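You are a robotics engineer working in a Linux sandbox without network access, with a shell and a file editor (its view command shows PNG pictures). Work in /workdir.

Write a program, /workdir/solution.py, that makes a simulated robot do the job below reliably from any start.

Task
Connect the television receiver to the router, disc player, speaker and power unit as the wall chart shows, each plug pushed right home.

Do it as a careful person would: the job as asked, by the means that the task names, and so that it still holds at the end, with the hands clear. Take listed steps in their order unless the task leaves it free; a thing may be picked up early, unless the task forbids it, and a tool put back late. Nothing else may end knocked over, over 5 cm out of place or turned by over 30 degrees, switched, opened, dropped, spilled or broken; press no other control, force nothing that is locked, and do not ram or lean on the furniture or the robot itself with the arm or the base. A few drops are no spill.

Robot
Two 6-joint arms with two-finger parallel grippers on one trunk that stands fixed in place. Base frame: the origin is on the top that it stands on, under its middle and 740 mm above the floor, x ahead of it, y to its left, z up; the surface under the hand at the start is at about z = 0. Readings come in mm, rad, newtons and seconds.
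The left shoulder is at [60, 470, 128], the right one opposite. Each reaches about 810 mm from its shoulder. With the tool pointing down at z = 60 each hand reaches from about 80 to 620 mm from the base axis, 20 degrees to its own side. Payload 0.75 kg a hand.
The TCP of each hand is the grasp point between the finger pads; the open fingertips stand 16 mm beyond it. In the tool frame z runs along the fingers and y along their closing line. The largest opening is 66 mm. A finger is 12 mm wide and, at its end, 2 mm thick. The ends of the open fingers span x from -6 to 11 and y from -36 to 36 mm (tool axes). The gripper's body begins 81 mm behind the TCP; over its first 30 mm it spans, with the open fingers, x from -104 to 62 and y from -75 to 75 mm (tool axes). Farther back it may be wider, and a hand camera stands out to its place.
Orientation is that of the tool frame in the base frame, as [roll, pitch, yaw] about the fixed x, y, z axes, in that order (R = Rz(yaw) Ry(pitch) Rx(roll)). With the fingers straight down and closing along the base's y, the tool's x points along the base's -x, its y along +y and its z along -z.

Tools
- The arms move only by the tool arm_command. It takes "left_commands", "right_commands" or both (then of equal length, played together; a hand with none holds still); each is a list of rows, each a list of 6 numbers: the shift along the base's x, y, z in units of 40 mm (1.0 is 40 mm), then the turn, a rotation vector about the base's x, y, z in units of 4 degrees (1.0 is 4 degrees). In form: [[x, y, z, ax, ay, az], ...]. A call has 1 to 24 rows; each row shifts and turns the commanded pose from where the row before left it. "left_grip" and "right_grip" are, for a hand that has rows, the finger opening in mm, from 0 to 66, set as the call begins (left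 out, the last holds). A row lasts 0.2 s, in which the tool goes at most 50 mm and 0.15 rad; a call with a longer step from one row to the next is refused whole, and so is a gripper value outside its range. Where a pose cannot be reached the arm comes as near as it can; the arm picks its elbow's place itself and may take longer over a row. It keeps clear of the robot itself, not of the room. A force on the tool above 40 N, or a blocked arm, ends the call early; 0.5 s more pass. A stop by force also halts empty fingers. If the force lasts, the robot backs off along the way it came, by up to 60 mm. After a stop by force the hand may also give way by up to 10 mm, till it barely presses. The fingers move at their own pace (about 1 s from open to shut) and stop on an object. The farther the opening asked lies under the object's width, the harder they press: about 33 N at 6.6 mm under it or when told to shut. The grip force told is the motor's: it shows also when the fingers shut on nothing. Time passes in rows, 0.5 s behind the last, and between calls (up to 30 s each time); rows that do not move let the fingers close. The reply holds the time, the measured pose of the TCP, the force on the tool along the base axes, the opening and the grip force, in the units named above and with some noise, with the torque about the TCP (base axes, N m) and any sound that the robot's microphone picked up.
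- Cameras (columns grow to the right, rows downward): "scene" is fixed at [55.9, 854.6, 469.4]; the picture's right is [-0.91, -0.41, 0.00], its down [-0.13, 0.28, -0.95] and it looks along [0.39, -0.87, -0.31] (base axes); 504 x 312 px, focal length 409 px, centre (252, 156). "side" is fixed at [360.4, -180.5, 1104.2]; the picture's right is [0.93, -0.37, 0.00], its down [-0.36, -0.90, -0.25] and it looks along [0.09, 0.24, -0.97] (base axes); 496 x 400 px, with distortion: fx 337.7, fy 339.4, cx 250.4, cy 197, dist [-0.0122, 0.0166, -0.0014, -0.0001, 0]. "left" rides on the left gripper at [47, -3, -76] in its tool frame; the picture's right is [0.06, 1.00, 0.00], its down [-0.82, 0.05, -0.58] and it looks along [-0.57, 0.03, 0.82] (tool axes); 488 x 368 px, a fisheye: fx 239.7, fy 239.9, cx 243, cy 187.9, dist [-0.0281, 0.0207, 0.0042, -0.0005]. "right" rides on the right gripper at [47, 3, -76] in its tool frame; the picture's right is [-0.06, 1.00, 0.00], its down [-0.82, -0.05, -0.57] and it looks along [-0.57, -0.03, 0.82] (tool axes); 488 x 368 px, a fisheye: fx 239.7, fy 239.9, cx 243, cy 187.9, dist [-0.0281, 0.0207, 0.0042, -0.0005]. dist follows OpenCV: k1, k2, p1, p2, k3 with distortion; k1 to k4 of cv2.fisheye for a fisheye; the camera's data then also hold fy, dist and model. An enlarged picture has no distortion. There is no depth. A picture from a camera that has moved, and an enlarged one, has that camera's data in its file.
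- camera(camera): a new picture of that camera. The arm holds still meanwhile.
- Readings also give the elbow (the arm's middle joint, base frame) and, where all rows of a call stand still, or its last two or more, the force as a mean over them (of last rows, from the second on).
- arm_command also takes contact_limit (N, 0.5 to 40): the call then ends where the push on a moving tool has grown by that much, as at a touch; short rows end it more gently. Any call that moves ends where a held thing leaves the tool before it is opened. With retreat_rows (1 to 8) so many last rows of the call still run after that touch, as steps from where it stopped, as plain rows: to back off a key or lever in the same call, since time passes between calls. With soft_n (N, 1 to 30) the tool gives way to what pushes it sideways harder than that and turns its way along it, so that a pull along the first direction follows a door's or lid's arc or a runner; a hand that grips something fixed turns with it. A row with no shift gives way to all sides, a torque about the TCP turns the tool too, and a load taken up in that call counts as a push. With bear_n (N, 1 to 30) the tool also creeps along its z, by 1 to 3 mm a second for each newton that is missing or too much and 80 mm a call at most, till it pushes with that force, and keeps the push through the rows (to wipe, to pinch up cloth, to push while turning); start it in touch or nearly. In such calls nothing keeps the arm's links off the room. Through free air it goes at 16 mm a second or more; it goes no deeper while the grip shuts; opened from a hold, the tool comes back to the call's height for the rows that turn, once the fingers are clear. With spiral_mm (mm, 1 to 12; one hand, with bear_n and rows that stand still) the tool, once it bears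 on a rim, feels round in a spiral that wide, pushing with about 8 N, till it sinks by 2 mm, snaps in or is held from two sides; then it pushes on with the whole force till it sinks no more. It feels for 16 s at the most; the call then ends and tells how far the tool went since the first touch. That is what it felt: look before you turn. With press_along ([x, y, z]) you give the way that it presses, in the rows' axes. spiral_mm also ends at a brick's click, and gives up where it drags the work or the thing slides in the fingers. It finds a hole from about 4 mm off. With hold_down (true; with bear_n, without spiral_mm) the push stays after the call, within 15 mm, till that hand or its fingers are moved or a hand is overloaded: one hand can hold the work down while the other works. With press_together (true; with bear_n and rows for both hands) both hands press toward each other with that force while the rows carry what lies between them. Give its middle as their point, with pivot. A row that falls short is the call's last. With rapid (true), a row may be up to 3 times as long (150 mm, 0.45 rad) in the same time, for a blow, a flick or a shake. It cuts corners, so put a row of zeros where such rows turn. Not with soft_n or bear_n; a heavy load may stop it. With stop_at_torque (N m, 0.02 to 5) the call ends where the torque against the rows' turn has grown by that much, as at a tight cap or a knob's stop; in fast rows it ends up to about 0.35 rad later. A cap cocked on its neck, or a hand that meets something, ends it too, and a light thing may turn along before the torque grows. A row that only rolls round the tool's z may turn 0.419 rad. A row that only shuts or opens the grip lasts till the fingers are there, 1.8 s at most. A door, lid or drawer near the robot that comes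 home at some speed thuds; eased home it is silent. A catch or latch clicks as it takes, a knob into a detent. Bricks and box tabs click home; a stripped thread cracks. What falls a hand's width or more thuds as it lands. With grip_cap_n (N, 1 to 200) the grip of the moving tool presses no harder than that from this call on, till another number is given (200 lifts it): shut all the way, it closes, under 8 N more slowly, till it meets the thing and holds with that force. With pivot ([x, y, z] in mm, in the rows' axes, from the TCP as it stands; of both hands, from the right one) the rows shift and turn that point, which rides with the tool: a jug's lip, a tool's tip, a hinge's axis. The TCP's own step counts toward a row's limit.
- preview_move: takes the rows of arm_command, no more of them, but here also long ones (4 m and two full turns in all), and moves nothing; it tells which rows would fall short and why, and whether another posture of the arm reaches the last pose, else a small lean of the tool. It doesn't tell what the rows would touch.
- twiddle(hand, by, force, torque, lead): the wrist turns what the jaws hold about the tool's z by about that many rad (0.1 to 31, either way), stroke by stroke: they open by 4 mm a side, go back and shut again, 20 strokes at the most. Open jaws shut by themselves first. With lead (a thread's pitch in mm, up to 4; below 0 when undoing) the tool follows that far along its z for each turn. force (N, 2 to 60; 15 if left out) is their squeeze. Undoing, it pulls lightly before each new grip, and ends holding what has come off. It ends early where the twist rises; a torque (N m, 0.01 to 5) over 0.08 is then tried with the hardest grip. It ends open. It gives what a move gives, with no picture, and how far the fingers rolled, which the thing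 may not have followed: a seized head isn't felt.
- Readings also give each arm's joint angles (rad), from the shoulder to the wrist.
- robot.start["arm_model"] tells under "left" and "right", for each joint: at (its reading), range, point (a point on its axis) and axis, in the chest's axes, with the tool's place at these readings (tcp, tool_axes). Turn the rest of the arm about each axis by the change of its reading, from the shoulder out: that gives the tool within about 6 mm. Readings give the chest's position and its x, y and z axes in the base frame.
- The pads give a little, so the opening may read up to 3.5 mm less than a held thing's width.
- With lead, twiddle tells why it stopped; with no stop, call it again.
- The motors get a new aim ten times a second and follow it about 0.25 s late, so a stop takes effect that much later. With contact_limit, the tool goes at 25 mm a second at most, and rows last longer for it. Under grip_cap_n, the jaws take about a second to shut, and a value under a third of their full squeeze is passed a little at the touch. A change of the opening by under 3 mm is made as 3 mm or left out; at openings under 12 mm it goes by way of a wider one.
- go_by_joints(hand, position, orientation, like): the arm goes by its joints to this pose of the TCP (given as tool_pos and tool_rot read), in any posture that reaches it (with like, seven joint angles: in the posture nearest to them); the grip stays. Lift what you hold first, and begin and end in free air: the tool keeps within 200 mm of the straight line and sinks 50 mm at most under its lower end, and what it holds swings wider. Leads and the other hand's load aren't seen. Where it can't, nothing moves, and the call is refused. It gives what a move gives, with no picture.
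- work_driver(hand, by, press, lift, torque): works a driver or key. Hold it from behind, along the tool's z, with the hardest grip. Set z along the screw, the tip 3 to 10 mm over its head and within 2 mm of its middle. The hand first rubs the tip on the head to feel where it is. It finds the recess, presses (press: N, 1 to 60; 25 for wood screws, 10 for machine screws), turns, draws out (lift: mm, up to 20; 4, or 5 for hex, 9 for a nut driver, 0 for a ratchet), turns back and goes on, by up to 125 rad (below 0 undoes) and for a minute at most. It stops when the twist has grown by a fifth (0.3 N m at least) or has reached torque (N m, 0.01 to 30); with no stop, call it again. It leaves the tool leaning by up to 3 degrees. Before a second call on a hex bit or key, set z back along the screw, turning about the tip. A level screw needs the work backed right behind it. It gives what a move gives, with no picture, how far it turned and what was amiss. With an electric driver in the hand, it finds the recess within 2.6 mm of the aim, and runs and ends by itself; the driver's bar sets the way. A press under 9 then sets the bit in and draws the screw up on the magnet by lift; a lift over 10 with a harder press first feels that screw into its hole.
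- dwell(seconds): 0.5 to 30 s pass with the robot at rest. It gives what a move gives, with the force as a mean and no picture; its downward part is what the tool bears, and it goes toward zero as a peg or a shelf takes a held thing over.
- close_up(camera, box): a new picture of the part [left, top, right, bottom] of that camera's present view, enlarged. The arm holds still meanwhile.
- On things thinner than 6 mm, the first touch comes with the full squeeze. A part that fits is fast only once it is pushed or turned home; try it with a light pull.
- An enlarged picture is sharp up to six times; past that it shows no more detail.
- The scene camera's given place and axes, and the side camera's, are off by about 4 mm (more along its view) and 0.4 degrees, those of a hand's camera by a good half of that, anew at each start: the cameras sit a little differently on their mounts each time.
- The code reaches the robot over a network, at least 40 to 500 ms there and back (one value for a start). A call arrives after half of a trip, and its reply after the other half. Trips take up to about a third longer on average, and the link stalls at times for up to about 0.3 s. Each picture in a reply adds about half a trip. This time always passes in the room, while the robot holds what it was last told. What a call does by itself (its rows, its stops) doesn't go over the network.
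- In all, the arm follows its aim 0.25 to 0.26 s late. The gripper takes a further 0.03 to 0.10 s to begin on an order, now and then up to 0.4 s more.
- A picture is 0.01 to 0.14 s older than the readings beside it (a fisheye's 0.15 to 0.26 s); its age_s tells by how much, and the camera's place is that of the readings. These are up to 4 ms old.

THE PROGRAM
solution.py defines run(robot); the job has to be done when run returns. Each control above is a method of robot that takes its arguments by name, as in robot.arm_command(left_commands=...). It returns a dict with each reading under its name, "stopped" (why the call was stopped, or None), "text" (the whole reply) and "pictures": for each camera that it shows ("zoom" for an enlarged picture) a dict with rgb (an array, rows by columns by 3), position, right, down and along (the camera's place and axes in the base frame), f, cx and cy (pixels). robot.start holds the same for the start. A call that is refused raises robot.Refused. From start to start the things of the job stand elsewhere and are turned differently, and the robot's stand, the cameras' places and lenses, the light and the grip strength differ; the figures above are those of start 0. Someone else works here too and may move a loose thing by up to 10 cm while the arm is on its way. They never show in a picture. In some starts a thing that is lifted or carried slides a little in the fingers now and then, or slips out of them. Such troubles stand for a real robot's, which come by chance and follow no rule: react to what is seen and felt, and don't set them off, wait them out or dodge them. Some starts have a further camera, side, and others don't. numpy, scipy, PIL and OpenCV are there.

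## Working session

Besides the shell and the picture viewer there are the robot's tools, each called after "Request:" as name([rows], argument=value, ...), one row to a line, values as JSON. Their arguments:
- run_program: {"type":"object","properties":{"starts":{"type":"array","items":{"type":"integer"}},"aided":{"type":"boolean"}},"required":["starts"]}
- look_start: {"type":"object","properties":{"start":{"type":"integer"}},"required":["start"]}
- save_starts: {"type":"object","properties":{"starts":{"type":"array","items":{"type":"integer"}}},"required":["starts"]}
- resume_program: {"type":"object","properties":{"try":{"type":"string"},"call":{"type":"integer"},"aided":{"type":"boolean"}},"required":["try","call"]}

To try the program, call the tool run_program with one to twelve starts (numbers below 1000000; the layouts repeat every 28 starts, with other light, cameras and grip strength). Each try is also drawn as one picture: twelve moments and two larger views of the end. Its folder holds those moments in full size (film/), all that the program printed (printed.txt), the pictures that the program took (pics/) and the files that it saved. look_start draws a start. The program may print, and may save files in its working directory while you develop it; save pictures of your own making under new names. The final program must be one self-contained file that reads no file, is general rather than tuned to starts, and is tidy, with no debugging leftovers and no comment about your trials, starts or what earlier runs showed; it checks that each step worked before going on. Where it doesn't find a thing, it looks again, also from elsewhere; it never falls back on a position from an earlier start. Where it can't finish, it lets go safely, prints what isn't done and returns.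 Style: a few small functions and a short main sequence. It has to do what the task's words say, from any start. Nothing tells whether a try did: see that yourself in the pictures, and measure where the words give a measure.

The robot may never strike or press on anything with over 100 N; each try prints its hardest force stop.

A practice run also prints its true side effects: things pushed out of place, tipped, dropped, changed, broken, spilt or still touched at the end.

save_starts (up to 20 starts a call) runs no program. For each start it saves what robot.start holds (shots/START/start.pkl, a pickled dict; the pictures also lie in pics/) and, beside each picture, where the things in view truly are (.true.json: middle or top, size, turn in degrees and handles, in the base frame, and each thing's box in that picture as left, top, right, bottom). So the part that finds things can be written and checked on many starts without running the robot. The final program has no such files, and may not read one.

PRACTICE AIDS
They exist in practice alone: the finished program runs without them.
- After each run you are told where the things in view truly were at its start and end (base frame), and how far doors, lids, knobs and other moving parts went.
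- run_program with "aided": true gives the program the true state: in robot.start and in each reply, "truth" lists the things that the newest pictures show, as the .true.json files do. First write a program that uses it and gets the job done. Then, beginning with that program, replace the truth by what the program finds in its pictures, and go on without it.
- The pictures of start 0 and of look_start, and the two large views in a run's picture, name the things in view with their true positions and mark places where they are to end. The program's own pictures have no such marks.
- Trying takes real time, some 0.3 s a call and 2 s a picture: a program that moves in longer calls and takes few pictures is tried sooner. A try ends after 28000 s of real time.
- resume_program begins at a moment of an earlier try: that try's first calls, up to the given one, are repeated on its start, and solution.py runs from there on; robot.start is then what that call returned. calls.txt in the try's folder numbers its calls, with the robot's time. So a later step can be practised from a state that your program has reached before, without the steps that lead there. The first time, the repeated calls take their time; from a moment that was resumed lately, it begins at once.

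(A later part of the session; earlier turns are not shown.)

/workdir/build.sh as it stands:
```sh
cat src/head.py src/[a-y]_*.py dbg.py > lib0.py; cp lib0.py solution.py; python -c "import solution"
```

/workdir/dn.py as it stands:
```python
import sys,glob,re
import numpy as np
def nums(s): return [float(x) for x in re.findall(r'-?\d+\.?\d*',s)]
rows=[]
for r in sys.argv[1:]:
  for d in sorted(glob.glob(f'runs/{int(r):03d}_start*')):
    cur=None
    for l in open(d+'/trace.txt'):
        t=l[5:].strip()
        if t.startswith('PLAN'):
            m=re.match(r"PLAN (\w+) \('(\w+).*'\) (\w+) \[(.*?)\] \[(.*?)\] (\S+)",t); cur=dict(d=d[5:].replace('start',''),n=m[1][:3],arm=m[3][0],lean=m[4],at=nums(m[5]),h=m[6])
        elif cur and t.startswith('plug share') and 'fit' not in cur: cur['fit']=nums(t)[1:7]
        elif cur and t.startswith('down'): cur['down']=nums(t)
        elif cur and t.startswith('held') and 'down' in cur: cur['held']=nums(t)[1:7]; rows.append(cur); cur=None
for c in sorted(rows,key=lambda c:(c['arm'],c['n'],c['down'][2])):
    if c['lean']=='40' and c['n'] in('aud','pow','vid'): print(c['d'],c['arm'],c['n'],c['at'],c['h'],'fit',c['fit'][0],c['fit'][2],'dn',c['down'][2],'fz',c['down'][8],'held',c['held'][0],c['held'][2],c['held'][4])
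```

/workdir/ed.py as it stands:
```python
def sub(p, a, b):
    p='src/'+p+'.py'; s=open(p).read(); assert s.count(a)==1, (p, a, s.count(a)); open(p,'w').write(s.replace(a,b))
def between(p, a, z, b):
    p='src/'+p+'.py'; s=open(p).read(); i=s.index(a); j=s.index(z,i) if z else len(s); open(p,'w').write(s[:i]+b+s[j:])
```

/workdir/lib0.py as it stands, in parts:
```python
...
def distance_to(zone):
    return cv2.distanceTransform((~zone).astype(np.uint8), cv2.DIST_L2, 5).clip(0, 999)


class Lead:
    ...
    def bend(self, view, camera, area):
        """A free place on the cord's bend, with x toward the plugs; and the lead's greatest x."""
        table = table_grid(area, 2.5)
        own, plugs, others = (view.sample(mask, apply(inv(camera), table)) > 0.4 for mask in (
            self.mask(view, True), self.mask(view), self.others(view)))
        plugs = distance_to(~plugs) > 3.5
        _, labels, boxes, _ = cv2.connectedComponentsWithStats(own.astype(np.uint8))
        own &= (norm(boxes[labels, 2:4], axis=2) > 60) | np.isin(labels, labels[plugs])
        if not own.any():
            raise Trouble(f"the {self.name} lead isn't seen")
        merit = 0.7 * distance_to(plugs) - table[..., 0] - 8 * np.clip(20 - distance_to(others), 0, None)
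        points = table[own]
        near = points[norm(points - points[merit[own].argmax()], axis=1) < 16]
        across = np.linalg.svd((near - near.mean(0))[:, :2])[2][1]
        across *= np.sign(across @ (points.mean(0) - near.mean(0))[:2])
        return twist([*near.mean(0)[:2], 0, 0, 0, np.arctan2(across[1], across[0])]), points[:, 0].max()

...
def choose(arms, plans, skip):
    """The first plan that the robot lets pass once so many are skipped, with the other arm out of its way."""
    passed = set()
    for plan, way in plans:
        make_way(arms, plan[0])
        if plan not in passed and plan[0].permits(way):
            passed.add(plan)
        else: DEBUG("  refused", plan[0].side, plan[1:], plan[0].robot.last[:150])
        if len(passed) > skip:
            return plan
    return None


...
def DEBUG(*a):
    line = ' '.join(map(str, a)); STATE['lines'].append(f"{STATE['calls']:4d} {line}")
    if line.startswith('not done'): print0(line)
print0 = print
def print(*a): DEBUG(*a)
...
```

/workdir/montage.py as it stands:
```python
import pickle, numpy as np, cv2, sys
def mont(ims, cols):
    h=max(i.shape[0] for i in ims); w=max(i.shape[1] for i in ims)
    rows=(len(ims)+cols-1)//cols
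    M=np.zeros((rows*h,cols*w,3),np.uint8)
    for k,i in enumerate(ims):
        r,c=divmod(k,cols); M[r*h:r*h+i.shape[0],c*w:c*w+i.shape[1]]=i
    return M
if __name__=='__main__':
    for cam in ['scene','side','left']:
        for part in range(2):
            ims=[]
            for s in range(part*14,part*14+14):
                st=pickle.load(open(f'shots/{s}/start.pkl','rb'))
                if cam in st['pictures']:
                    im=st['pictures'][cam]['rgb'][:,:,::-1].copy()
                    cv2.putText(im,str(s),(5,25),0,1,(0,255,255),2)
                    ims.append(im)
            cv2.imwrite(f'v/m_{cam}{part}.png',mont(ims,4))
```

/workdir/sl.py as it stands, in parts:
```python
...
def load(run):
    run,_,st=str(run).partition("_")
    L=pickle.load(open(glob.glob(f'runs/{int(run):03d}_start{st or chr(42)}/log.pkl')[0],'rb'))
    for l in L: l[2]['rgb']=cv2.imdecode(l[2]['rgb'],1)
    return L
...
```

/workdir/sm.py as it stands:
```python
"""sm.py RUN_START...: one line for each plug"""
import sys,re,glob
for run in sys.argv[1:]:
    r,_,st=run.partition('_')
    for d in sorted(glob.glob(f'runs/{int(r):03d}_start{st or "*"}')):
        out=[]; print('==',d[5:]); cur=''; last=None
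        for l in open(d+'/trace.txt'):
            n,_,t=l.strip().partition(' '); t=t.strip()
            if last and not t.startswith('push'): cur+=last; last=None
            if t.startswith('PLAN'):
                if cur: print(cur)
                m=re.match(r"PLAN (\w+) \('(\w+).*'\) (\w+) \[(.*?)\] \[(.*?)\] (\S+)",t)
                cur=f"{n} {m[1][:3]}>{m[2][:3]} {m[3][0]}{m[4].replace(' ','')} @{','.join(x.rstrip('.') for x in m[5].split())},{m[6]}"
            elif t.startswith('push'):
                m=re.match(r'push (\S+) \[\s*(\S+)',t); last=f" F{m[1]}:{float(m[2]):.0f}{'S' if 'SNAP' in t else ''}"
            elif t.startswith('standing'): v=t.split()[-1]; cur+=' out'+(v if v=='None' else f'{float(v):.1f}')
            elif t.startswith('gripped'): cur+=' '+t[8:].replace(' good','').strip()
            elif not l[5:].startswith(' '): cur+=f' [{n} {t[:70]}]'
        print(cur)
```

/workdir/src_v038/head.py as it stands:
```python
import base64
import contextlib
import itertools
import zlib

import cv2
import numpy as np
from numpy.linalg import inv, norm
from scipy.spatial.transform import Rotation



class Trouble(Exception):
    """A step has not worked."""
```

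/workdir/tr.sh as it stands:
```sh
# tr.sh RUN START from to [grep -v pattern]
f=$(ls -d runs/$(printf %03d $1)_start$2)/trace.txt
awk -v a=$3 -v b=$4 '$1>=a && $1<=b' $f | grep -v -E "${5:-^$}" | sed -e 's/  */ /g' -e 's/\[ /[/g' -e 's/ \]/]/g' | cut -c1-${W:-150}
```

```bash
cd /workdir; cat > e_tmp.py <<'EOF'
from ed import *
sub('d_plugs', '''        plugs = distance_to(~plugs) > 3.5
''', '''        own &= (table[..., 0] > 50) | (abs(table[..., 1]) > 140)        # the robot's trunk is bluish
        plugs = distance_to(~plugs) > 3.5
''')
sub('h_plan', '''        else: DEBUG("  refused", plan[0].side, plan[1:], plan[0].robot.last[:150])
''', '''        DEBUG("  preview", plan[0].side, plan[1:], plan[0].robot.last[:100])
''')
EOF
python e_tmp.py; sh build.sh
```

```text
(no output)
```

Request:
run_program(starts=[80,52,12,13,14,15,16,17])

```text
start 80: the program ran to its end; ended at 1103 s after 599 calls; force stops 0; side effects: none; picture: runs/045_start80/film.png
truly, at the start (base frame, mm): network lead middle [290.0, 25.0, 4.0]; network plug middle [397.0, 93.0, 7.0], turned -82.0 degrees; network plug middle [412.0, -10.0, 7.0], turned -82.0 degrees; video lead middle [195.0, 52.0, 3.0]; video plug middle [298.0, 125.0, 6.0], turned -79.0 degrees; video plug middle [317.0, 22.0, 6.0], turned -79.0 degrees; audio lead middle [177.0, -202.0, 3.0]; audio plug middle [285.0, -135.0, 6.0], turned -83.0 degrees; audio plug middle [299.0, -239.0, 6.0], turned -83.0 degrees; power lead middle [306.0, -103.0, 5.0]; power plug middle [430.0, -115.0, 7.0], turned -120.0 degrees; power plug middle [377.0, -205.0, 7.0], turned -120.0 degrees; speaker middle [574.0, -292.0, 85.0], turned -90.0 degrees; disc player middle [574.0, 138.0, 43.0], turned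 -90.0 degrees; router middle [574.0, 262.0, 80.0], turned -90.0 degrees; power unit middle [574.0, -382.0, 45.0], turned -90.0 degrees
truly, at the end (base frame, mm): network lead middle [388.0, 139.0, 22.0]; network plug middle [486.0, 261.0, 44.0], turned -90.0 degrees; network plug middle [486.0, 17.0, 45.0], turned -91.0 degrees; video lead middle [377.0, 17.0, 21.0]; video plug middle [484.0, 97.0, 45.0], turned -90.0 degrees; video plug middle [484.0, -73.0, 45.0], turned -90.0 degrees; audio lead middle [376.0, -205.0, 23.0]; audio plug middle [486.0, -118.0, 45.0], turned -90.0 degrees; audio plug middle [485.0, -292.0, 45.0], turned -90.0 degrees; power lead middle [377.0, -296.0, 23.0]; power plug middle [484.0, -208.0, 45.0], turned -89.0 degrees; power plug middle [483.0, -382.0, 44.0], turned -90.0 degrees; copper-ended battery middle [340.0, 375.0, 13.0], turned -90.0 degrees; battery rest middle [355.0, 375.0, 9.0], turned -90.0 degrees; battery lid middle [405.0, 375.0, 18.0], turned -90.0 degrees; handset back shell middle [253.0, 560.0, 10.0], turned -90.0 degrees
troubles 1 relays 4 calls 599 cpu 50

start 52: the program ran to its end; ended at 1022 s after 580 calls; force stops 1, the hardest at 44 N; side effects: none; picture: runs/045_start52/film.png
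truly, at the start (base frame, mm): network lead middle [290.0, 25.0, 4.0]; network plug middle [397.0, 93.0, 7.0], turned -82.0 degrees; network plug middle [412.0, -10.0, 7.0], turned -82.0 degrees; video lead middle [195.0, 52.0, 3.0]; video plug middle [298.0, 125.0, 6.0], turned -79.0 degrees; video plug middle [317.0, 22.0, 6.0], turned -79.0 degrees; audio lead middle [177.0, -202.0, 3.0]; audio plug middle [285.0, -135.0, 6.0], turned -83.0 degrees; audio plug middle [299.0, -239.0, 6.0], turned -83.0 degrees; power lead middle [306.0, -103.0, 5.0]; power plug middle [430.0, -115.0, 7.0], turned -120.0 degrees; power plug middle [377.0, -205.0, 7.0], turned -120.0 degrees; speaker middle [574.0, -292.0, 85.0], turned -90.0 degrees; disc player middle [574.0, 138.0, 43.0], turned -90.0 degrees; receiver middle [574.0, -95.0, 45.0], turned -90.0 degrees; router middle [574.0, 262.0, 80.0], turned -90.0 degrees
truly, at the end (base frame, mm): network lead middle [388.0, 139.0, 22.0]; network plug middle [485.0, 261.0, 45.0], turned -90.0 degrees; network plug middle [486.0, 18.0, 45.0], turned -91.0 degrees; video lead middle [377.0, 19.0, 23.0]; video plug middle [484.0, 97.0, 45.0], turned -90.0 degrees; video plug middle [484.0, -72.0, 45.0], turned -90.0 degrees; audio lead middle [377.0, -206.0, 22.0]; audio plug middle [486.0, -117.0, 45.0], turned -90.0 degrees; audio plug middle [487.0, -292.0, 45.0], turned -90.0 degrees; power lead middle [378.0, -296.0, 23.0]; power plug middle [484.0, -207.0, 45.0], turned -90.0 degrees; power plug middle [485.0, -382.0, 44.0], turned -90.0 degrees; copper-ended battery middle [295.0, 375.0, 13.0], turned -90.0 degrees; copper-ended battery middle [340.0, 375.0, 13.0], turned -90.0 degrees; battery rest middle [355.0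, 375.0, 9.0], turned -90.0 degrees; battery lid middle [405.0, 375.0, 18.0], turned -90.0 degrees
troubles 1 relays 2 calls 580 cpu 47

start 12: the program ran to its end; ended at 878 s after 550 calls; force stops 0; side effects: none; picture: runs/045_start12/film.png
truly, at the start (base frame, mm): network lead middle [315.0, 115.0, 3.0]; network plug middle [445.0, 108.0, 7.0], turned -122.0 degrees; network plug middle [390.0, 20.0, 7.0], turned -122.0 degrees; video lead middle [207.0, 201.0, 3.0]; video plug middle [300.0, 286.0, 6.0], turned -72.0 degrees; video plug middle [331.0, 186.0, 6.0], turned -72.0 degrees; audio lead middle [312.0, -329.0, 3.0]; audio plug middle [424.0, -268.0, 6.0], turned -86.0 degrees; audio plug middle [432.0, -372.0, 6.0], turned -86.0 degrees; power lead middle [301.0, -38.0, 3.0]; power plug middle [427.0, -38.0, 7.0], turned -115.0 degrees; power plug middle [383.0, -132.0, 7.0], turned -115.0 degrees; disc player middle [574.0, 188.0, 43.0], turned -90.0 degrees; receiver middle [574.0, -45.0, 45.0], turned -90.0 degrees; router middle [572.0, 324.0, 80.0], turned -87.0 degrees; copper-ended battery middle [340.0, 425.0, 13.0], turned -90.0 degrees
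truly, at the end (base frame, mm): network lead middle [390.0, 186.0, 22.0]; network plug middle [485.0, 318.0, 45.0], turned -86.0 degrees; network plug middle [486.0, 68.0, 45.0], turned -90.0 degrees; video lead middle [377.0, 63.0, 22.0]; video plug middle [484.0, 147.0, 45.0], turned -90.0 degrees; video plug middle [484.0, -23.0, 45.0], turned -90.0 degrees; audio lead middle [377.0, -156.0, 23.0]; audio plug middle [487.0, -68.0, 45.0], turned -89.0 degrees; audio plug middle [486.0, -242.0, 45.0], turned -90.0 degrees; power lead middle [377.0, -243.0, 22.0]; power plug middle [484.0, -158.0, 45.0], turned -89.0 degrees; power plug middle [484.0, -332.0, 45.0], turned -91.0 degrees; copper-ended battery middle [295.0, 425.0, 13.0], turned -90.0 degrees; copper-ended battery middle [340.0, 425.0, 13.0], turned -90.0 degrees; battery rest middle [355.0, 425.0, 9.0], turned -90.0 degrees; battery lid middle [405.0, 425.0, 18.0], turned -90.0 degrees
troubles 0 relays 2 calls 550 cpu 46

start 13: the program ran to its end; ended at 912 s after 550 calls; force stops 0; side effects: none; picture: runs/045_start13/film.png
truly, at the start (base frame, mm): network lead middle [251.0, -9.0, 3.0]; network plug middle [376.0, 13.0, 7.0], turned -104.0 degrees; network plug middle [351.0, -88.0, 7.0], turned -104.0 degrees; video lead middle [280.0, 303.0, 3.0]; video plug middle [403.0, 279.0, 6.0], turned -125.0 degrees; video plug middle [343.0, 194.0, 6.0], turned -125.0 degrees; audio lead middle [291.0, -353.0, 3.0]; audio plug middle [384.0, -265.0, 6.0], turned -71.0 degrees; audio plug middle [418.0, -364.0, 6.0], turned -71.0 degrees; power lead middle [246.0, -52.0, 4.0]; power plug middle [370.0, -36.0, 7.0], turned -108.0 degrees; power plug middle [339.0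, -136.0, 7.0], turned -107.0 degrees; speaker middle [574.0, -242.0, 85.0], turned -90.0 degrees; disc player middle [574.0, 188.0, 43.0], turned -90.0 degrees; receiver middle [574.0, -45.0, 45.0], turned -90.0 degrees; router middle [574.0, 312.0, 80.0], turned -90.0 degrees
truly, at the end (base frame, mm): network lead middle [388.0, 189.0, 22.0]; network plug middle [486.0, 311.0, 45.0], turned -89.0 degrees; network plug middle [486.0, 68.0, 45.0], turned -91.0 degrees; video lead middle [377.0, 62.0, 22.0]; video plug middle [484.0, 147.0, 45.0], turned -89.0 degrees; video plug middle [484.0, -22.0, 45.0], turned -90.0 degrees; audio lead middle [377.0, -156.0, 23.0]; audio plug middle [487.0, -67.0, 44.0], turned -90.0 degrees; audio plug middle [486.0, -242.0, 45.0], turned -90.0 degrees; power lead middle [376.0, -242.0, 22.0]; power plug middle [484.0, -158.0, 45.0], turned -90.0 degrees; power plug middle [482.0, -332.0, 45.0], turned -92.0 degrees; copper-ended battery middle [295.0, 425.0, 13.0], turned -90.0 degrees; copper-ended battery middle [340.0, 425.0, 13.0], turned -90.0 degrees; battery rest middle [355.0, 425.0, 9.0], turned -90.0 degrees; battery lid middle [405.0, 425.0, 18.0], turned -90.0 degrees
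troubles 0 relays 2 calls 550 cpu 45

start 14: the program ran to its end; ended at 1090 s after 658 calls; force stops 0; side effects: none; picture: runs/045_start14/film.png
truly, at the start (base frame, mm): network lead middle [271.0, 72.0, 4.0]; network plug middle [371.0, 153.0, 7.0], turned -72.0 degrees; network plug middle [394.0, 57.0, 7.0], turned -74.0 degrees; video lead middle [266.0, 327.0, 3.0]; video plug middle [385.0, 364.0, 6.0], turned -97.0 degrees; video plug middle [372.0, 261.0, 6.0], turned -97.0 degrees; audio lead middle [250.0, -188.0, 3.0]; audio plug middle [377.0, -186.0, 6.0], turned -113.0 degrees; audio plug middle [336.0, -282.0, 6.0], turned -113.0 degrees; power lead middle [264.0, -31.0, 4.0]; power plug middle [388.0, -7.0, 7.0], turned -104.0 degrees; power plug middle [363.0, -108.0, 7.0], turned -104.0 degrees; speaker middle [574.0, -192.0, 85.0], turned -90.0 degrees; receiver middle [574.0, 5.0, 45.0], turned -90.0 degrees; disc player middle [574.0, 238.0, 43.0], turned -90.0 degrees; power unit middle [563.0, -287.0, 45.0], turned -91.0 degrees
truly, at the end (base frame, mm): network lead middle [388.0, 239.0, 22.0]; network plug middle [486.0, 362.0, 45.0], turned -90.0 degrees; network plug middle [486.0, 118.0, 45.0], turned -91.0 degrees; video lead middle [377.0, 113.0, 22.0]; video plug middle [484.0, 197.0, 45.0], turned -90.0 degrees; video plug middle [484.0, 27.0, 45.0], turned -90.0 degrees; audio lead middle [377.0, -105.0, 23.0]; audio plug middle [487.0, -18.0, 45.0], turned -90.0 degrees; audio plug middle [486.0, -191.0, 45.0], turned -90.0 degrees; power lead middle [399.0, -202.0, 28.0]; power plug middle [485.0, -108.0, 45.0], turned 91.0 degrees; power plug middle [484.0, -288.0, 45.0], turned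 89.0 degrees; copper-ended battery middle [295.0, 475.0, 13.0], turned -90.0 degrees; copper-ended battery middle [340.0, 475.0, 13.0], turned -90.0 degrees; battery rest middle [355.0, 475.0, 9.0], turned -90.0 degrees; battery lid middle [405.0, 475.0, 18.0], turned -90.0 degrees
troubles 1 relays 4 calls 658 cpu 56

start 15: the program ran to its end; ended at 1010 s after 550 calls; force stops 0; side effects: none; picture: runs/045_start15/film.png
truly, at the start (base frame, mm): network lead middle [246.0, 177.0, 3.0]; network plug middle [371.0, 181.0, 7.0], turned -111.0 degrees; network plug middle [334.0, 84.0, 7.0], turned -111.0 degrees; video lead middle [153.0, 200.0, 3.0]; video plug middle [272.0, 250.0, 6.0], turned -89.0 degrees; video plug middle [262.0, 145.0, 6.0], turned -91.0 degrees; audio lead middle [242.0, -164.0, 3.0]; audio plug middle [365.0, -182.0, 6.0], turned -122.0 degrees; audio plug middle [314.0, -272.0, 6.0], turned -123.0 degrees; power lead middle [250.0, -38.0, 3.0]; power plug middle [361.0, 33.0, 7.0], turned -73.0 degrees; power plug middle [363.0, -68.0, 7.0], turned -81.0 degrees; speaker middle [524.0, -192.0, 85.0], turned -90.0 degrees; receiver middle [524.0, 5.0, 45.0], turned -90.0 degrees; power unit middle [524.0, -282.0, 45.0], turned -90.0 degrees; disc player middle [524.0, 238.0, 43.0], turned -90.0 degrees
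truly, at the end (base frame, mm): network lead middle [340.0, 243.0, 22.0]; network plug middle [436.0, 370.0, 45.0], turned -90.0 degrees; network plug middle [436.0, 117.0, 45.0], turned -90.0 degrees; video lead middle [327.0, 113.0, 22.0]; video plug middle [434.0, 197.0, 45.0], turned -90.0 degrees; video plug middle [434.0, 28.0, 45.0], turned -90.0 degrees; audio lead middle [327.0, -106.0, 24.0]; audio plug middle [437.0, -18.0, 45.0], turned -90.0 degrees; audio plug middle [437.0, -192.0, 45.0], turned -90.0 degrees; power lead middle [327.0, -194.0, 22.0]; power plug middle [435.0, -108.0, 45.0], turned -90.0 degrees; power plug middle [434.0, -283.0, 45.0], turned -90.0 degrees; copper-ended battery middle [290.0, 475.0, 13.0], turned -90.0 degrees; copper-ended battery middle [245.0, 475.0, 13.0], turned -90.0 degrees; battery lid middle [355.0, 475.0, 18.0], turned -90.0 degrees; battery rest middle [305.0, 475.0, 9.0], turned -90.0 degrees
troubles 0 relays 2 calls 550 cpu 46

start 16: the program ran to its end; ended at 886 s after 541 calls; force stops 0; side effects: none; picture: runs/045_start16/film.png
truly, at the start (base frame, mm): network lead middle [213.0, 115.0, 3.0]; network plug middle [333.0, 156.0, 7.0], turned -95.0 degrees; network plug middle [324.0, 53.0, 7.0], turned -95.0 degrees; video lead middle [171.0, 266.0, 3.0]; video plug middle [269.0, 344.0, 6.0], turned -76.0 degrees; video plug middle [294.0, 243.0, 6.0], turned -76.0 degrees; audio lead middle [227.0, -199.0, 3.0]; audio plug middle [345.0, -149.0, 6.0], turned -91.0 degrees; audio plug middle [343.0, -253.0, 6.0], turned -91.0 degrees; power lead middle [205.0, -53.0, 3.0]; power plug middle [311.0, 15.0, 7.0], turned -82.0 degrees; power plug middle [326.0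, -88.0, 7.0], turned -82.0 degrees; speaker middle [524.0, -192.0, 85.0], turned -90.0 degrees; disc player middle [524.0, 238.0, 43.0], turned -90.0 degrees; router middle [504.0, 375.0, 80.0], turned -81.0 degrees; receiver middle [524.0, 5.0, 45.0], turned -90.0 degrees
truly, at the end (base frame, mm): network lead middle [335.0, 238.0, 22.0]; network plug middle [432.0, 366.0, 45.0], turned -81.0 degrees; network plug middle [435.0, 118.0, 45.0], turned -93.0 degrees; video lead middle [326.0, 113.0, 22.0]; video plug middle [434.0, 198.0, 45.0], turned -89.0 degrees; video plug middle [434.0, 27.0, 44.0], turned -90.0 degrees; audio lead middle [327.0, -106.0, 23.0]; audio plug middle [437.0, -18.0, 45.0], turned -90.0 degrees; audio plug middle [436.0, -192.0, 45.0], turned -90.0 degrees; power lead middle [327.0, -193.0, 22.0]; power plug middle [434.0, -108.0, 45.0], turned -89.0 degrees; power plug middle [434.0, -282.0, 44.0], turned -90.0 degrees; copper-ended battery middle [245.0, 475.0, 13.0], turned -90.0 degrees; copper-ended battery middle [290.0, 475.0, 13.0], turned -90.0 degrees; battery lid middle [355.0, 475.0, 18.0], turned -90.0 degrees; battery rest middle [305.0, 475.0, 9.0], turned -90.0 degrees
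troubles 0 relays 2 calls 541 cpu 45

start 17: the program ran to its end; ended at 1017 s after 582 calls; force stops 0; side effects: none; picture: runs/045_start17/film.png
truly, at the start (base frame, mm): network lead middle [193.0, 57.0, 3.0]; network plug middle [303.0, 119.0, 7.0], turned -85.0 degrees; network plug middle [313.0, 16.0, 7.0], turned -85.0 degrees; video lead middle [194.0, 304.0, 3.0]; video plug middle [317.0, 278.0, 6.0], turned -127.0 degrees; video plug middle [254.0, 194.0, 6.0], turned -127.0 degrees; audio lead middle [265.0, -248.0, 3.0]; audio plug middle [377.0, -188.0, 6.0], turned -86.0 degrees; audio plug middle [385.0, -292.0, 6.0], turned -86.0 degrees; power lead middle [205.0, -72.0, 3.0]; power plug middle [318.0, -17.0, 7.0], turned -89.0 degrees; power plug middle [321.0, -122.0, 7.0], turned -89.0 degrees; speaker middle [524.0, -242.0, 85.0], turned -90.0 degrees; disc player middle [524.0, 188.0, 43.0], turned -90.0 degrees; router middle [492.0, 317.0, 80.0], turned -86.0 degrees; receiver middle [524.0, -45.0, 45.0], turned -90.0 degrees
truly, at the end (base frame, mm): network lead middle [339.0, 191.0, 22.0]; network plug middle [435.0, 318.0, 45.0], turned -87.0 degrees; network plug middle [436.0, 68.0, 45.0], turned -91.0 degrees; video lead middle [327.0, 63.0, 22.0]; video plug middle [434.0, 147.0, 45.0], turned -90.0 degrees; video plug middle [434.0, -22.0, 45.0], turned -90.0 degrees; audio lead middle [327.0, -156.0, 23.0]; audio plug middle [437.0, -68.0, 45.0], turned -90.0 degrees; audio plug middle [436.0, -242.0, 45.0], turned -90.0 degrees; power lead middle [327.0, -244.0, 22.0]; power plug middle [435.0, -158.0, 45.0], turned -90.0 degrees; power plug middle [435.0, -332.0, 45.0], turned -90.0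 degrees; copper-ended battery middle [245.0, 425.0, 13.0], turned -90.0 degrees; copper-ended battery middle [290.0, 425.0, 13.0], turned -90.0 degrees; battery lid middle [355.0, 425.0, 18.0], turned -90.0 degrees; battery rest middle [305.0, 425.0, 9.0], turned -90.0 degrees
troubles 2 relays 3 calls 582 cpu 47
```

```bash
cd /workdir; rm -rf src_v045; cp -r src src_v045; python sm.py 45_80 45_52 45_14 45_17 | cut -c1-260; grep -h fingers runs/045_*/trace.txt | grep -v trouble | sed -e 's/  */ /g' | awk '{print $NF}' | tr '\n' ' '; python dn.py 45 | awk '{print $2,$3,$11,$13}' | sort | tr '\n' ';'
```

```text
== 045_start80
 [34 ! stopped in row 1 (left hand): the held thing left the tool; the comm] [34 trouble: the left arm stopped in row 1 (left hand): the held thing lef]
86 net>rec l40 @379,83,15 12.8 F9:11S out-0.2
126 net>rou l40 @389,179,34 12.8 F9:12S out0.4
168 pow>pow r40 @359,-213,2 11.8 F9:9S out1.2
209 pow>rec r45 @388,-141,57 11.8 F9:6 F15:10S out0.3
294 vid>rec l20,0 @239,172,1 19.0 [306 relay video reach]
319 vid>dis l40 @259,268,38 19.0 F9:5 F12:10S out0.0
367 vid>rec r20,180 @310,-8,-63 18.8 [380 relay video reach] [387 by joints]
392 vid>rec r40 @295,-75,-56 19.0 F9:4 F12:8S out0.8
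439 aud>spe r20,0 @249,-295,11 10.8 [451 relay audio reach]
462 aud>spe r20,0 @272,-355,-2 10.8 [474 relay audio reach]
485 aud>spe r40 @274,-305,5 10.5 COVERED F9:12S out1.9
529 aud>rec r27 @298,-192,59 11.0 F9:9 F9:13S out0.5 out1.2 out1.4 out0.4 out0.6 out0.7 out0.3 out0.2 out0.5
== 045_start52
 [48 ! stopped in row 17 (right hand): the held thing left the tool; the co] [48 trouble: the right arm stopped in row 17 (right hand): the held thing ]
85 net>rec l40 @385,93,19 12.7 F9:7 F12:12S out-0.1
133 net>rou l40 @376,189,40 13.0 F9:7 F6:11S out0.9
180 pow>pow r40 @367,-216,1 11.8 F6:10S out0.7
223 pow>rec r40 @384,-144,38 11.8 F9:9S out0.6
282 vid>rec l20,0 @257,182,5 18.7 [294 relay video reach]
307 vid>dis l40 @247,273,41 19.0 F9:4 F15:10S out-0.2
355 vid>rec r20,180 @314,-8,-60 18.7 [368 relay video reach] [375 by joints]
380 vid>rec r40 @302,-74,-51 18.7 F9:5 F27:9 F27:9 F27:10 out0.1
459 aud>spe r40 @245,-296,8 [468 ! stopped in row 5 (right hand): the force on the tool passed its limi] 10.8 F9:11 F12:14S out-0.4
511 aud>rec r40 @272,-188,71 11.0 F7:8 F9:13S out0.4 out0.2 out-0.3 out0.5 out0.4 out0.2 out0.0 out0.2 out0.9
== 045_start14
113 net>rec l40 @391,96,-4 13.0 COVERED F9:7 F12:12S out0.4
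162 net>rou l40 @386,235,27 13.0 F9:9 F6:12S out0.0
214 pow>rec l20,0 @184,86,-161 11.4 [227 relay power reach]
243 pow>pow r40 @390,-95,-57 11.4 F9:9 [276 SURPRISE power unit 64] F13:20S out2.4
295 pow>rec r20,0 @358,-65,56 11.7 [307 relay power reach]
318 pow>rec r40 @356,-179,73 0.0 [331 trouble: the fingers haven't got the power plug alone]
341 pow>rec r40 @350,-164,112 11.7 F9:5 F12:10S out-0.5
399 vid>rec l20,0 @259,224,5 19.0 [411 relay video reach]
422 vid>dis l40 @250,307,28 18.7 F9:5 F9:9S out0.5
469 vid>rec l27 @313,79,-58 19.0 F9:2 F12:8S out0.9
516 aud>rec r20,0 @268,-243,-13 10.9 [528 relay audio reach]
539 aud>spe r40 @249,-318,-31 10.7 F9:10 F6:14S out-0.4
590 aud>rec r27 @304,-79,59 10.9 F7:10 F9:14S out0.0 out1.1 out0.6 out0.5 out0.3 out0.7 out0.3 out-0.1 out-0.3
== 045_start17
 [30 ! left hand out of reach, approached as far as the arm can: row 5 (row] [30 trouble: the left arm fell short]
84 net>rec l40 @326,131,33 12.8 F9:7 F12:12S out0.3
132 net>rou l40 @338,188,24 12.8 F9:40 F9:12S out-0.1
193 pow>rec r40 @335,-136,-10 11.8 F9:4 F15:11S out-0.1
242 pow>pow r40 @348,-230,-11 11.8 F9:11S out-0.1 [286 ! left hand out of reach, approached as far as the arm can: row 4 (row] [286 trouble: the left arm fell short]
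299 vid>rec l20,0 @266,187,-35 19.1 COVERED [312 relay video reach]
323 vid>dis l40 @324,275,18 18.8 POOR COVERED [336 relay video crowded]
347 vid>dis l40 @253,137,-8 18.8 F9:5 F12:10S out-0.2
395 vid>rec l34 @264,32,-57 18.9 F9:4 F15:9S out0.8
445 aud>rec r20,0 @199,-217,-6 10.9 [457 relay audio reach]
468 aud>spe r40 @202,-302,-15 10.9 F9:14S out0.1
512 aud>rec r27 @253,-121,59 10.9 F7:9 F12:13S out0.0 out0.8 out-0.2 out0.5 out-0.1 out0.6 out0.3 out0.0 out0.1
0.96 0.92 0.96 0.98 0.95 0.98 0.93 0.95 0.96 0.98 0.95 0.93 0.92 0.95 0.94 0.94 l vid -0.2 5.1;l vid -0.4 5.2;l vid -0.8 7.9;l vid -0.9 3.1;l vid -1.5 11.9;l vid -2.0 13.5;l vid 0.2 2.8;l vid 0.3 7.3;r aud -0.3 7.2;r aud -0.6 7.4;r aud -1.1 13.3;r aud -1.1 8.1;r aud -1.7 11.8;r aud -1.9 16.6;r aud -1.9 9.8;r aud -3.2 5.0;r aud 0.4 2.2;r pow -0.2 4.2;r pow -0.4 -3.4;r pow -0.4 4.5;r pow -0.5 4.7;r pow -0.5 4.9;r pow -0.6 4.6;r pow -0.8 5.1;r pow -0.8 5.7;r pow -1.0 7.0;r pow -1.4 6.3;r pow -1.5 5.1;r pow -2.5 8.4;r pow 0.3 2.8;r pow 0.3 3.1;r pow 0.4 2.8;r vid -0.6 -2.6;r vid -1.6 -1.7;
```

```bash
cd /workdir; W=200 sh tr.sh 45 14 20 112 "obs|spot|share"; W=220 sh tr.sh 45 17 20 84 "obs|spot|share"; W=220 sh tr.sh 45 17 275 299 "obs|spot|share"; W=200 sh tr.sh 45 80 20 45 "obs|spot|share";  W=200 sh tr.sh 45 52 36 60 "obs|spot|share"; cat maps.py
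```

```text
 27 bend video [196.6 334.2 0. 0. 0. -10.5] 410.0
 32 pinched 2.3 [-1. -0.8 -0.3 0.3 -0.4 -0.3] [-0.5, 0.7, 0.0]
 39 bend video [56. 267.1 0. 0. 0. -3.6] 263.0
 42 bend audio [180.5 -169.4 0. 0. 0. -15.6] 397.0
 47 pinched 2.3 [0.3 0.7 -0.3 -0.3 0.1 -0.9] [-0.5, 0.2, -0.4]
 54 bend audio [60.4 -277.7 0. 0. 0. 11.5] 274.0
 57 bend network [202.5 72.4 0. 0. 0. -11.8] 417.0
 62 pinched 2.3 [-0.8 -2. 1.1 0.6 -0.2 -0.5] [0.4, -0.6, -0.1]
 69 bend network [191.1 133. 0. 0. 0. 16.9] 411.0
 74 bend power [208.4 73.3 0. 0. 0. -41.5] 432.0
 79 pinched 11.7 [-1.7 0.2 -4. -0.1 0. -0.4] [1.0, 4.5, 3.6]
 85 bend power [205.7 78.6 0. 0. 0. -36.5] 424.0
 90 pinched 11.7 [-1.5 1.9 -5.9 -0.3 -0.6 -0.8] [-0.1, -2.9, -0.2]
 96 bend power [200.4 83.2 0. 0. 0. -40.9] 419.0
 101 pinched 11.7 [-0.7 3. -0.8 -0.7 -0.6 -0.9] [1.2, 6.2, 1.6]
 27 bend video [130.5 334.9 0. 0. 0. -22.3] 340.0
 30 ! left hand out of reach, approached as far as the arm can: row 5 (row 5: the arm would meet the robot's body; short by 9.0 mm and 0.0 rad)
 30 trouble: the left arm fell short
 36 bend audio [193.9 -253.2 0. 0. 0. -2.] 407.0
 41 pinched 2.4 [-0.4 0.2 -0.2 0.2 -0.3 -0.1] [1.6, 1.6, -0.5]
 48 bend audio [3.5 -263.7 0. 0. 0. 0.6] 204.0
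 51 bend network [121.1 50.2 0. 0. 0. 5.] 335.0
 56 pinched 2.5 [-0.2 -2.7 0.3 0.9 -0.1 -0.3] [-0.4, -1.3, -1.3]
 63 bend network [135.9 115.8 0. 0. 0. -3.3] 339.0
 66 bend power [134. -78.6 0. 0. 0. 1.4] 343.0
 71 pinched 2.9 [-0.7 -0.3 0.8 0.3 -0. -0.1] [-0.5, -3.4, 0.5]
 78 bend power [134.8 -167.5 0. 0. 0. -5.4] 343.0
 84 preview left (40,) every row is in reach
 84 PLAN network ('receiver', 'NETWORK') left [40] [326. 131.] 33 158
 278 standing out -0.14004105566249336
 283 bend video [130.8 339.3 0. 0. 0. -26.9] 338.0
 286 ! left hand out of reach, approached as far as the arm can: row 4 (row 4: the arm would meet the robot's body; short by 6.0 mm and 0.0 rad)
 286 trouble: the left arm fell short
 293 bend audio [3.7 -263.5 0. 0. 0. 1.1] 205.0
 299 preview left (20, 0) every row is in reach
 299 PLAN video ('receiver', 'VIDEO IN') left [20, 0] [266. 187.] -35 340
 27 bend video [126.2 36.7 0. 0. 0. 5.8] 337.0
 32 pinched 2.8 [0.9 -2.8 -0.8 0.5 0.4 0.7] [-0.2, -0.1, 0.8]
 34 ! stopped in row 1 (left hand): the held thing left the tool; the commanded pose is now the measured one
 34 trouble: the left arm stopped in row 1 (left hand): the held thing left the tool; the commanded pose is now the measured one
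 38 bend audio [105.4 -215.9 0. 0. 0. 7.9] 314.0
 43 pinched 3.0 [-0.4 -0.7 -0.1 -0.6 -0.3 0.4] [0.3, 0.6, 0.6]
 39 bend video [65.7 263.7 0. 0. 0. -30.] 258.0
 42 bend audio [108.4 -215.6 0. 0. 0. 9.] 317.0
 47 pinched 2.9 [0.1 1.8 -0.4 0.1 -0.2 -0.3] [0.8, 1.8, 0.1]
 48 ! stopped in row 17 (right hand): the held thing left the tool; the commanded pose is now the measured one
 48 trouble: the right arm stopped in row 17 (right hand): the held thing left the tool; the commanded pose is now the measured one
 52 bend network [218. 21.7 0. 0. 0. 6.3] 434.0
 57 pinched 2.2 [0.4 -0. 1.4 -0.3 0.1 -0.1] [0.4, -1.0, 0.1]
from sl import *
def rect(l, S=.45):
    v=View(l[2]); cam=l[4]
    xs,ys=np.meshgrid(np.arange(520,-20,-1/S),np.arange(cam[1,3]+250,cam[1,3]-250,-1/S),indexing='ij')
    im=np.nan_to_num(v.sample(v.rgb,apply(inv(cam),np.stack([xs,ys,0*xs+5],-1))))
    im=(255*(np.clip(im[:,:,::-1]/np.percentile(im,97)*.85,0,1))**.8).astype(np.uint8).copy()
    cv2.putText(im,f'{l[3]} {l[1]} y{cam[1,3]:.0f}',(3,im.shape[0]-6),0,.45,(0,255,255),1); return im
if __name__=='__main__':
    ims=[]
    for a in sys.argv[1:]:
        run,*rng=a.split(':'); lo,hi=map(int,rng) if rng else (0,9999)
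        ims+=[rect(l) for l in load(run) if l[0]=='table' and lo<=l[3]<=hi]
    cv2.imwrite('v/a.png',mont(ims[:35],7))
```

```bash
cd /workdir; python maps.py 45_14:20:345
```

```text
(no output)
```

View /workdir/v/a.png

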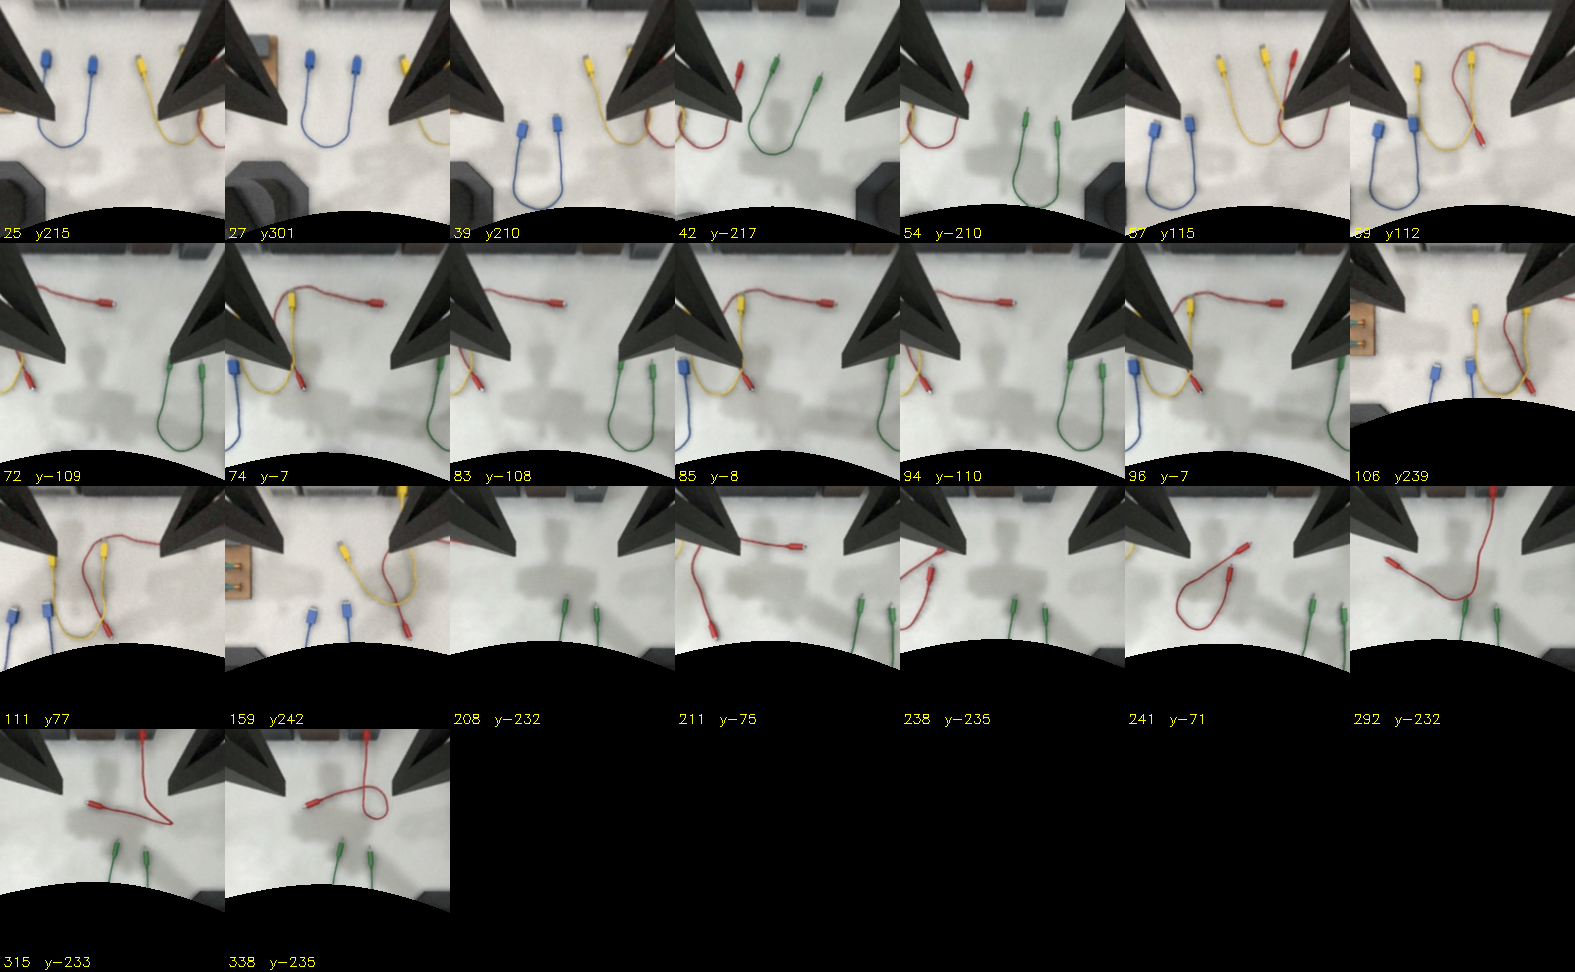

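```bash
cd /workdir; python - <<'EOF'
import json,glob,numpy as np
for n in range(28):
    T={}
    for f in glob.glob(f'shots/{n}/**/*.true.json',recursive=True):
        j=json.load(open(f)); j=j['things'] if isinstance(j,dict) else j
        for t in j:
            if t['name'].endswith(('lead','plug')): T[t['name'],tuple(t['centre'])]=t
    U={}
    for name in ('network','video','audio','power'):
        ps=[np.array(c[:2]) for (k,c) in T if k==name+' plug']; ld=[t for (k,c),t in T.items() if k==name+' lead']
        if len(ps)<2 or not ld: continue
        a,b=ps[:2]; m=(a+b)/2; d=np.array(ld[0]['centre'][:2])-m; d/=np.linalg.norm(d); w=(a-b)/2
        pts=[a+d*s for s in range(-20,150,4)]+[m+d*150+w*np.cos(t)+d*52*np.sin(t) for t in np.linspace(0,np.pi,40)]+[b+d*s for s in range(-20,150,4)]
        U[name]=np.array(pts),ld[0]['size'][2]
    out=[]
    for a in U:
        for b in U:
            if a<b and np.linalg.norm(U[a][0][:,None]-U[b][0][None],axis=2).min()<6: out.append(f'{a[:3]}({U[a][1]})x{b[:3]}({U[b][1]})')
    print(n,len(U),*out,end=' | ')
EOF
```

```text
Traceback (most recent call last):
  File "<stdin>", line 14, in <module>
KeyError: 'size'
```

```bash
cd /workdir; f=$(find shots/14 -name "*.true.json" | head -1); python -c "
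import json,sys
j=json.load(open('$f')); j=j['things'] if isinstance(j,dict) else j
for t in j:
    if 'power' in t['name'] and 'unit' not in t['name']: print(str(t)[:900])"
```

```text
{'name': 'power lead', 'centre': [264.0, -31.0, 4.0], 'corners': [[199.0, -52.0, 3.0], [341.0, -103.0, 7.0], [365.0, -1.0, 7.0], [225.0, 20.0, 7.0]], 'top_z': 7.0, 'box': [255, 228, 289, 278]}
{'name': 'power plug', 'centre': [388.0, -7.0, 7.0], 'size': [13.0, 13.0, 50.0], 'yaw': -104.0, 'tilt': 90, 'foot_top_z': [0.0, 14.0], 'box': [253, 214, 257, 229]}
{'name': 'power plug', 'centre': [363.0, -108.0, 7.0], 'size': [13.0, 13.0, 50.0], 'yaw': -104.0, 'tilt': 90, 'foot_top_z': [-1.0, 14.0], 'box': [284, 214, 289, 228]}
```

```bash
cd /workdir; python - <<'EOF'
import json,glob,numpy as np
for n in range(28):
    T={}
    for f in glob.glob(f'shots/{n}/**/*.true.json',recursive=True):
        j=json.load(open(f)); j=j['things'] if isinstance(j,dict) else j
        for t in j:
            if t['name'].endswith(('lead','plug')): T[t['name'],tuple(t['centre'])]=t
    U={}
    for name in ('network','video','audio','power'):
        ps=[np.array(c[:2]) for (k,c) in T if k==name+' plug']; ld=[t for (k,c),t in T.items() if k==name+' lead']
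        if len(ps)<2 or not ld: continue
        a,b=ps[:2]; m=(a+b)/2; d=np.array(ld[0]['centre'][:2])-m; d/=np.linalg.norm(d); w=(a-b)/2
        pts=[a+d*s for s in range(-20,135,4)]+[m+d*135+w*np.cos(t)+d*52*np.sin(t) for t in np.linspace(0,np.pi,40)]+[b+d*s for s in range(-20,135,4)]
        U[name]=np.array(pts),ld[0]['top_z']
    out=[]
    for a in U:
        for b in U:
            if a<b and np.linalg.norm(U[a][0][:,None]-U[b][0][None],axis=2).min()<6: out.append(f'{a[:3]}({U[a][1]:.0f})x{b[:3]}({U[b][1]:.0f})')
    print(n,len(U),*out,end=' | ')
EOF
```

```text
0 4 net(7)xvid(6) aud(6)xpow(7) | 1 4 | 2 4 net(7)xvid(6) aud(7)xpow(8) | 3 4 net(7)xpow(7) aud(7)xpow(7) | 4 4 net(7)xpow(7) | 5 4 aud(7)xpow(7) | 6 4 net(7)xvid(6) net(7)xpow(7) | 7 4 net(7)xpow(7) aud(6)xpow(7) | 8 4 net(7)xpow(7) aud(8)xnet(7) aud(8)xpow(7) | 9 4 aud(6)xpow(7) | 10 4 net(7)xpow(7) | 11 4 net(7)xpow(10) | 12 4 net(7)xvid(6) | 13 4 net(7)xpow(7) | 14 4 net(7)xpow(7) | 15 4 net(7)xvid(7) | 16 4 | 17 4 | 18 4 aud(6)xpow(7) | 19 4 aud(6)xpow(7) | 20 4 | 21 4 | 22 4 | 23 4 net(7)xvid(6) aud(6)xpow(7) | 24 4 net(7)xvid(6) aud(6)xpow(10) | 25 4 net(7)xpow(7) aud(6)xpow(7) | 26 4 | 27 4 net(7)xpow(7) | 
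```

```bash
cd /workdir; cp lib0.py solution.py; cat >> solution.py <<'EOF'

def run(robot):
    def show(tag, r): print0(tag, r['right_tool_pos'], r['right_ft_force'], r['right_opening'], r['right_grasp_force'], r['stopped'])
    show('start', robot.start)
    robot.close_up(camera='right', box=[193, 110, 293, 210])
    for k in range(6):
        a0, a1 = np.radians([15 * k, 15 * k + 15])
        show('up', robot.arm_command(right_commands=[[(np.cos(a0) - np.cos(a1)) * 82 / 160, 0, (np.sin(a1) - np.sin(a0)) * 205 / 160, 0, 0, 0]] * 4))
        robot.close_up(camera='right', box=[143, 40, 343, 240])
EOF
```

```text
(no output)
```

Request:
resume_program(try="045_start52", call=47)

```text
start 52: the program ran to its end; ended at 119 s after 13 calls; force stops 0; side effects: none; picture: runs/046_start52/film.png
truly, at the start (base frame, mm): network lead middle [290.0, 25.0, 4.0]; network plug middle [397.0, 93.0, 7.0], turned -82.0 degrees; network plug middle [412.0, -10.0, 7.0], turned -82.0 degrees; video lead middle [195.0, 52.0, 3.0]; video plug middle [298.0, 125.0, 6.0], turned -79.0 degrees; video plug middle [317.0, 22.0, 6.0], turned -79.0 degrees; audio lead middle [177.0, -202.0, 3.0]; audio plug middle [285.0, -135.0, 6.0], turned -83.0 degrees; audio plug middle [299.0, -239.0, 6.0], turned -83.0 degrees; power lead middle [306.0, -103.0, 5.0]; power plug middle [430.0, -115.0, 7.0], turned -120.0 degrees; power plug middle [377.0, -205.0, 7.0], turned -120.0 degrees; speaker middle [574.0, -292.0, 85.0], turned -90.0 degrees; disc player middle [574.0, 138.0, 43.0], turned -90.0 degrees; receiver middle [574.0, -95.0, 45.0], turned -90.0 degrees; router middle [574.0, 262.0, 80.0], turned -90.0 degrees
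truly, at the end (base frame, mm): network lead middle [289.0, 30.0, 3.0]; network plug middle [397.0, 93.0, 7.0], turned -85.0 degrees; network plug middle [412.0, -10.0, 7.0], turned -84.0 degrees; video lead middle [120.0, 228.0, 3.0]; video plug middle [227.0, 271.0, 6.0], turned -102.0 degrees; video plug middle [239.0, 181.0, 6.0], turned -83.0 degrees; audio lead middle [164.0, -207.0, 3.0]; audio plug middle [278.0, -139.0, 6.0], turned -79.0 degrees; audio plug middle [280.0, -241.0, 6.0], turned -80.0 degrees; power lead middle [303.0, -107.0, 5.0]; power plug middle [430.0, -115.0, 7.0], turned -120.0 degrees; power plug middle [376.0, -205.0, 7.0], turned -117.0 degrees; copper-ended battery middle [295.0, 375.0, 13.0], turned -90.0 degrees; copper-ended battery middle [340.0, 375.0, 13.0], turned -90.0 degrees; battery rest middle [355.0, 375.0, 9.0], turned -90.0 degrees; battery lid middle [405.0, 375.0, 18.0], turned -90.0 degrees
start [105.8, -212.6, 17.2] [-0.6, 1.9, -0.1] 2.9 32.8 None
up [108.7, -213.2, 67.4] [0.5, 1.1, -4.2] 2.2 33.0 None
up [117.1, -212.8, 116.5] [-0.1, 1.8, -3.1] 1.9 32.6 None
up [117.9, -212.5, 119.7] [-0.4, -2.5, -1.3] 0.0 26.7 stopped in row 1 (right hand): the held thing left the tool; the commanded pose is now the measured one
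up [133.0, -212.6, 146.8] [0.0, 0.0, -3.1] 0.0 26.2 None
up [152.4, -212.4, 168.1] [0.1, -0.3, -2.8] 0.0 25.8 None
up [173.3, -212.4, 177.8] [-1.5, -3.5, -2.7] 0.0 25.6 None
```

```bash
cd /workdir; python - <<'EOF'
import cv2,glob,numpy as np
from montage import mont
fs=sorted(glob.glob('runs/046_start52/pics/*zoom.png'))[-7:]
cv2.imwrite('v/a.png',mont([cv2.resize((255*(cv2.imread(f)[::-1,::-1]/255.)**.7).astype(np.uint8),(300,300)) for f in fs],4))
EOF
```

```text
(no output)
```

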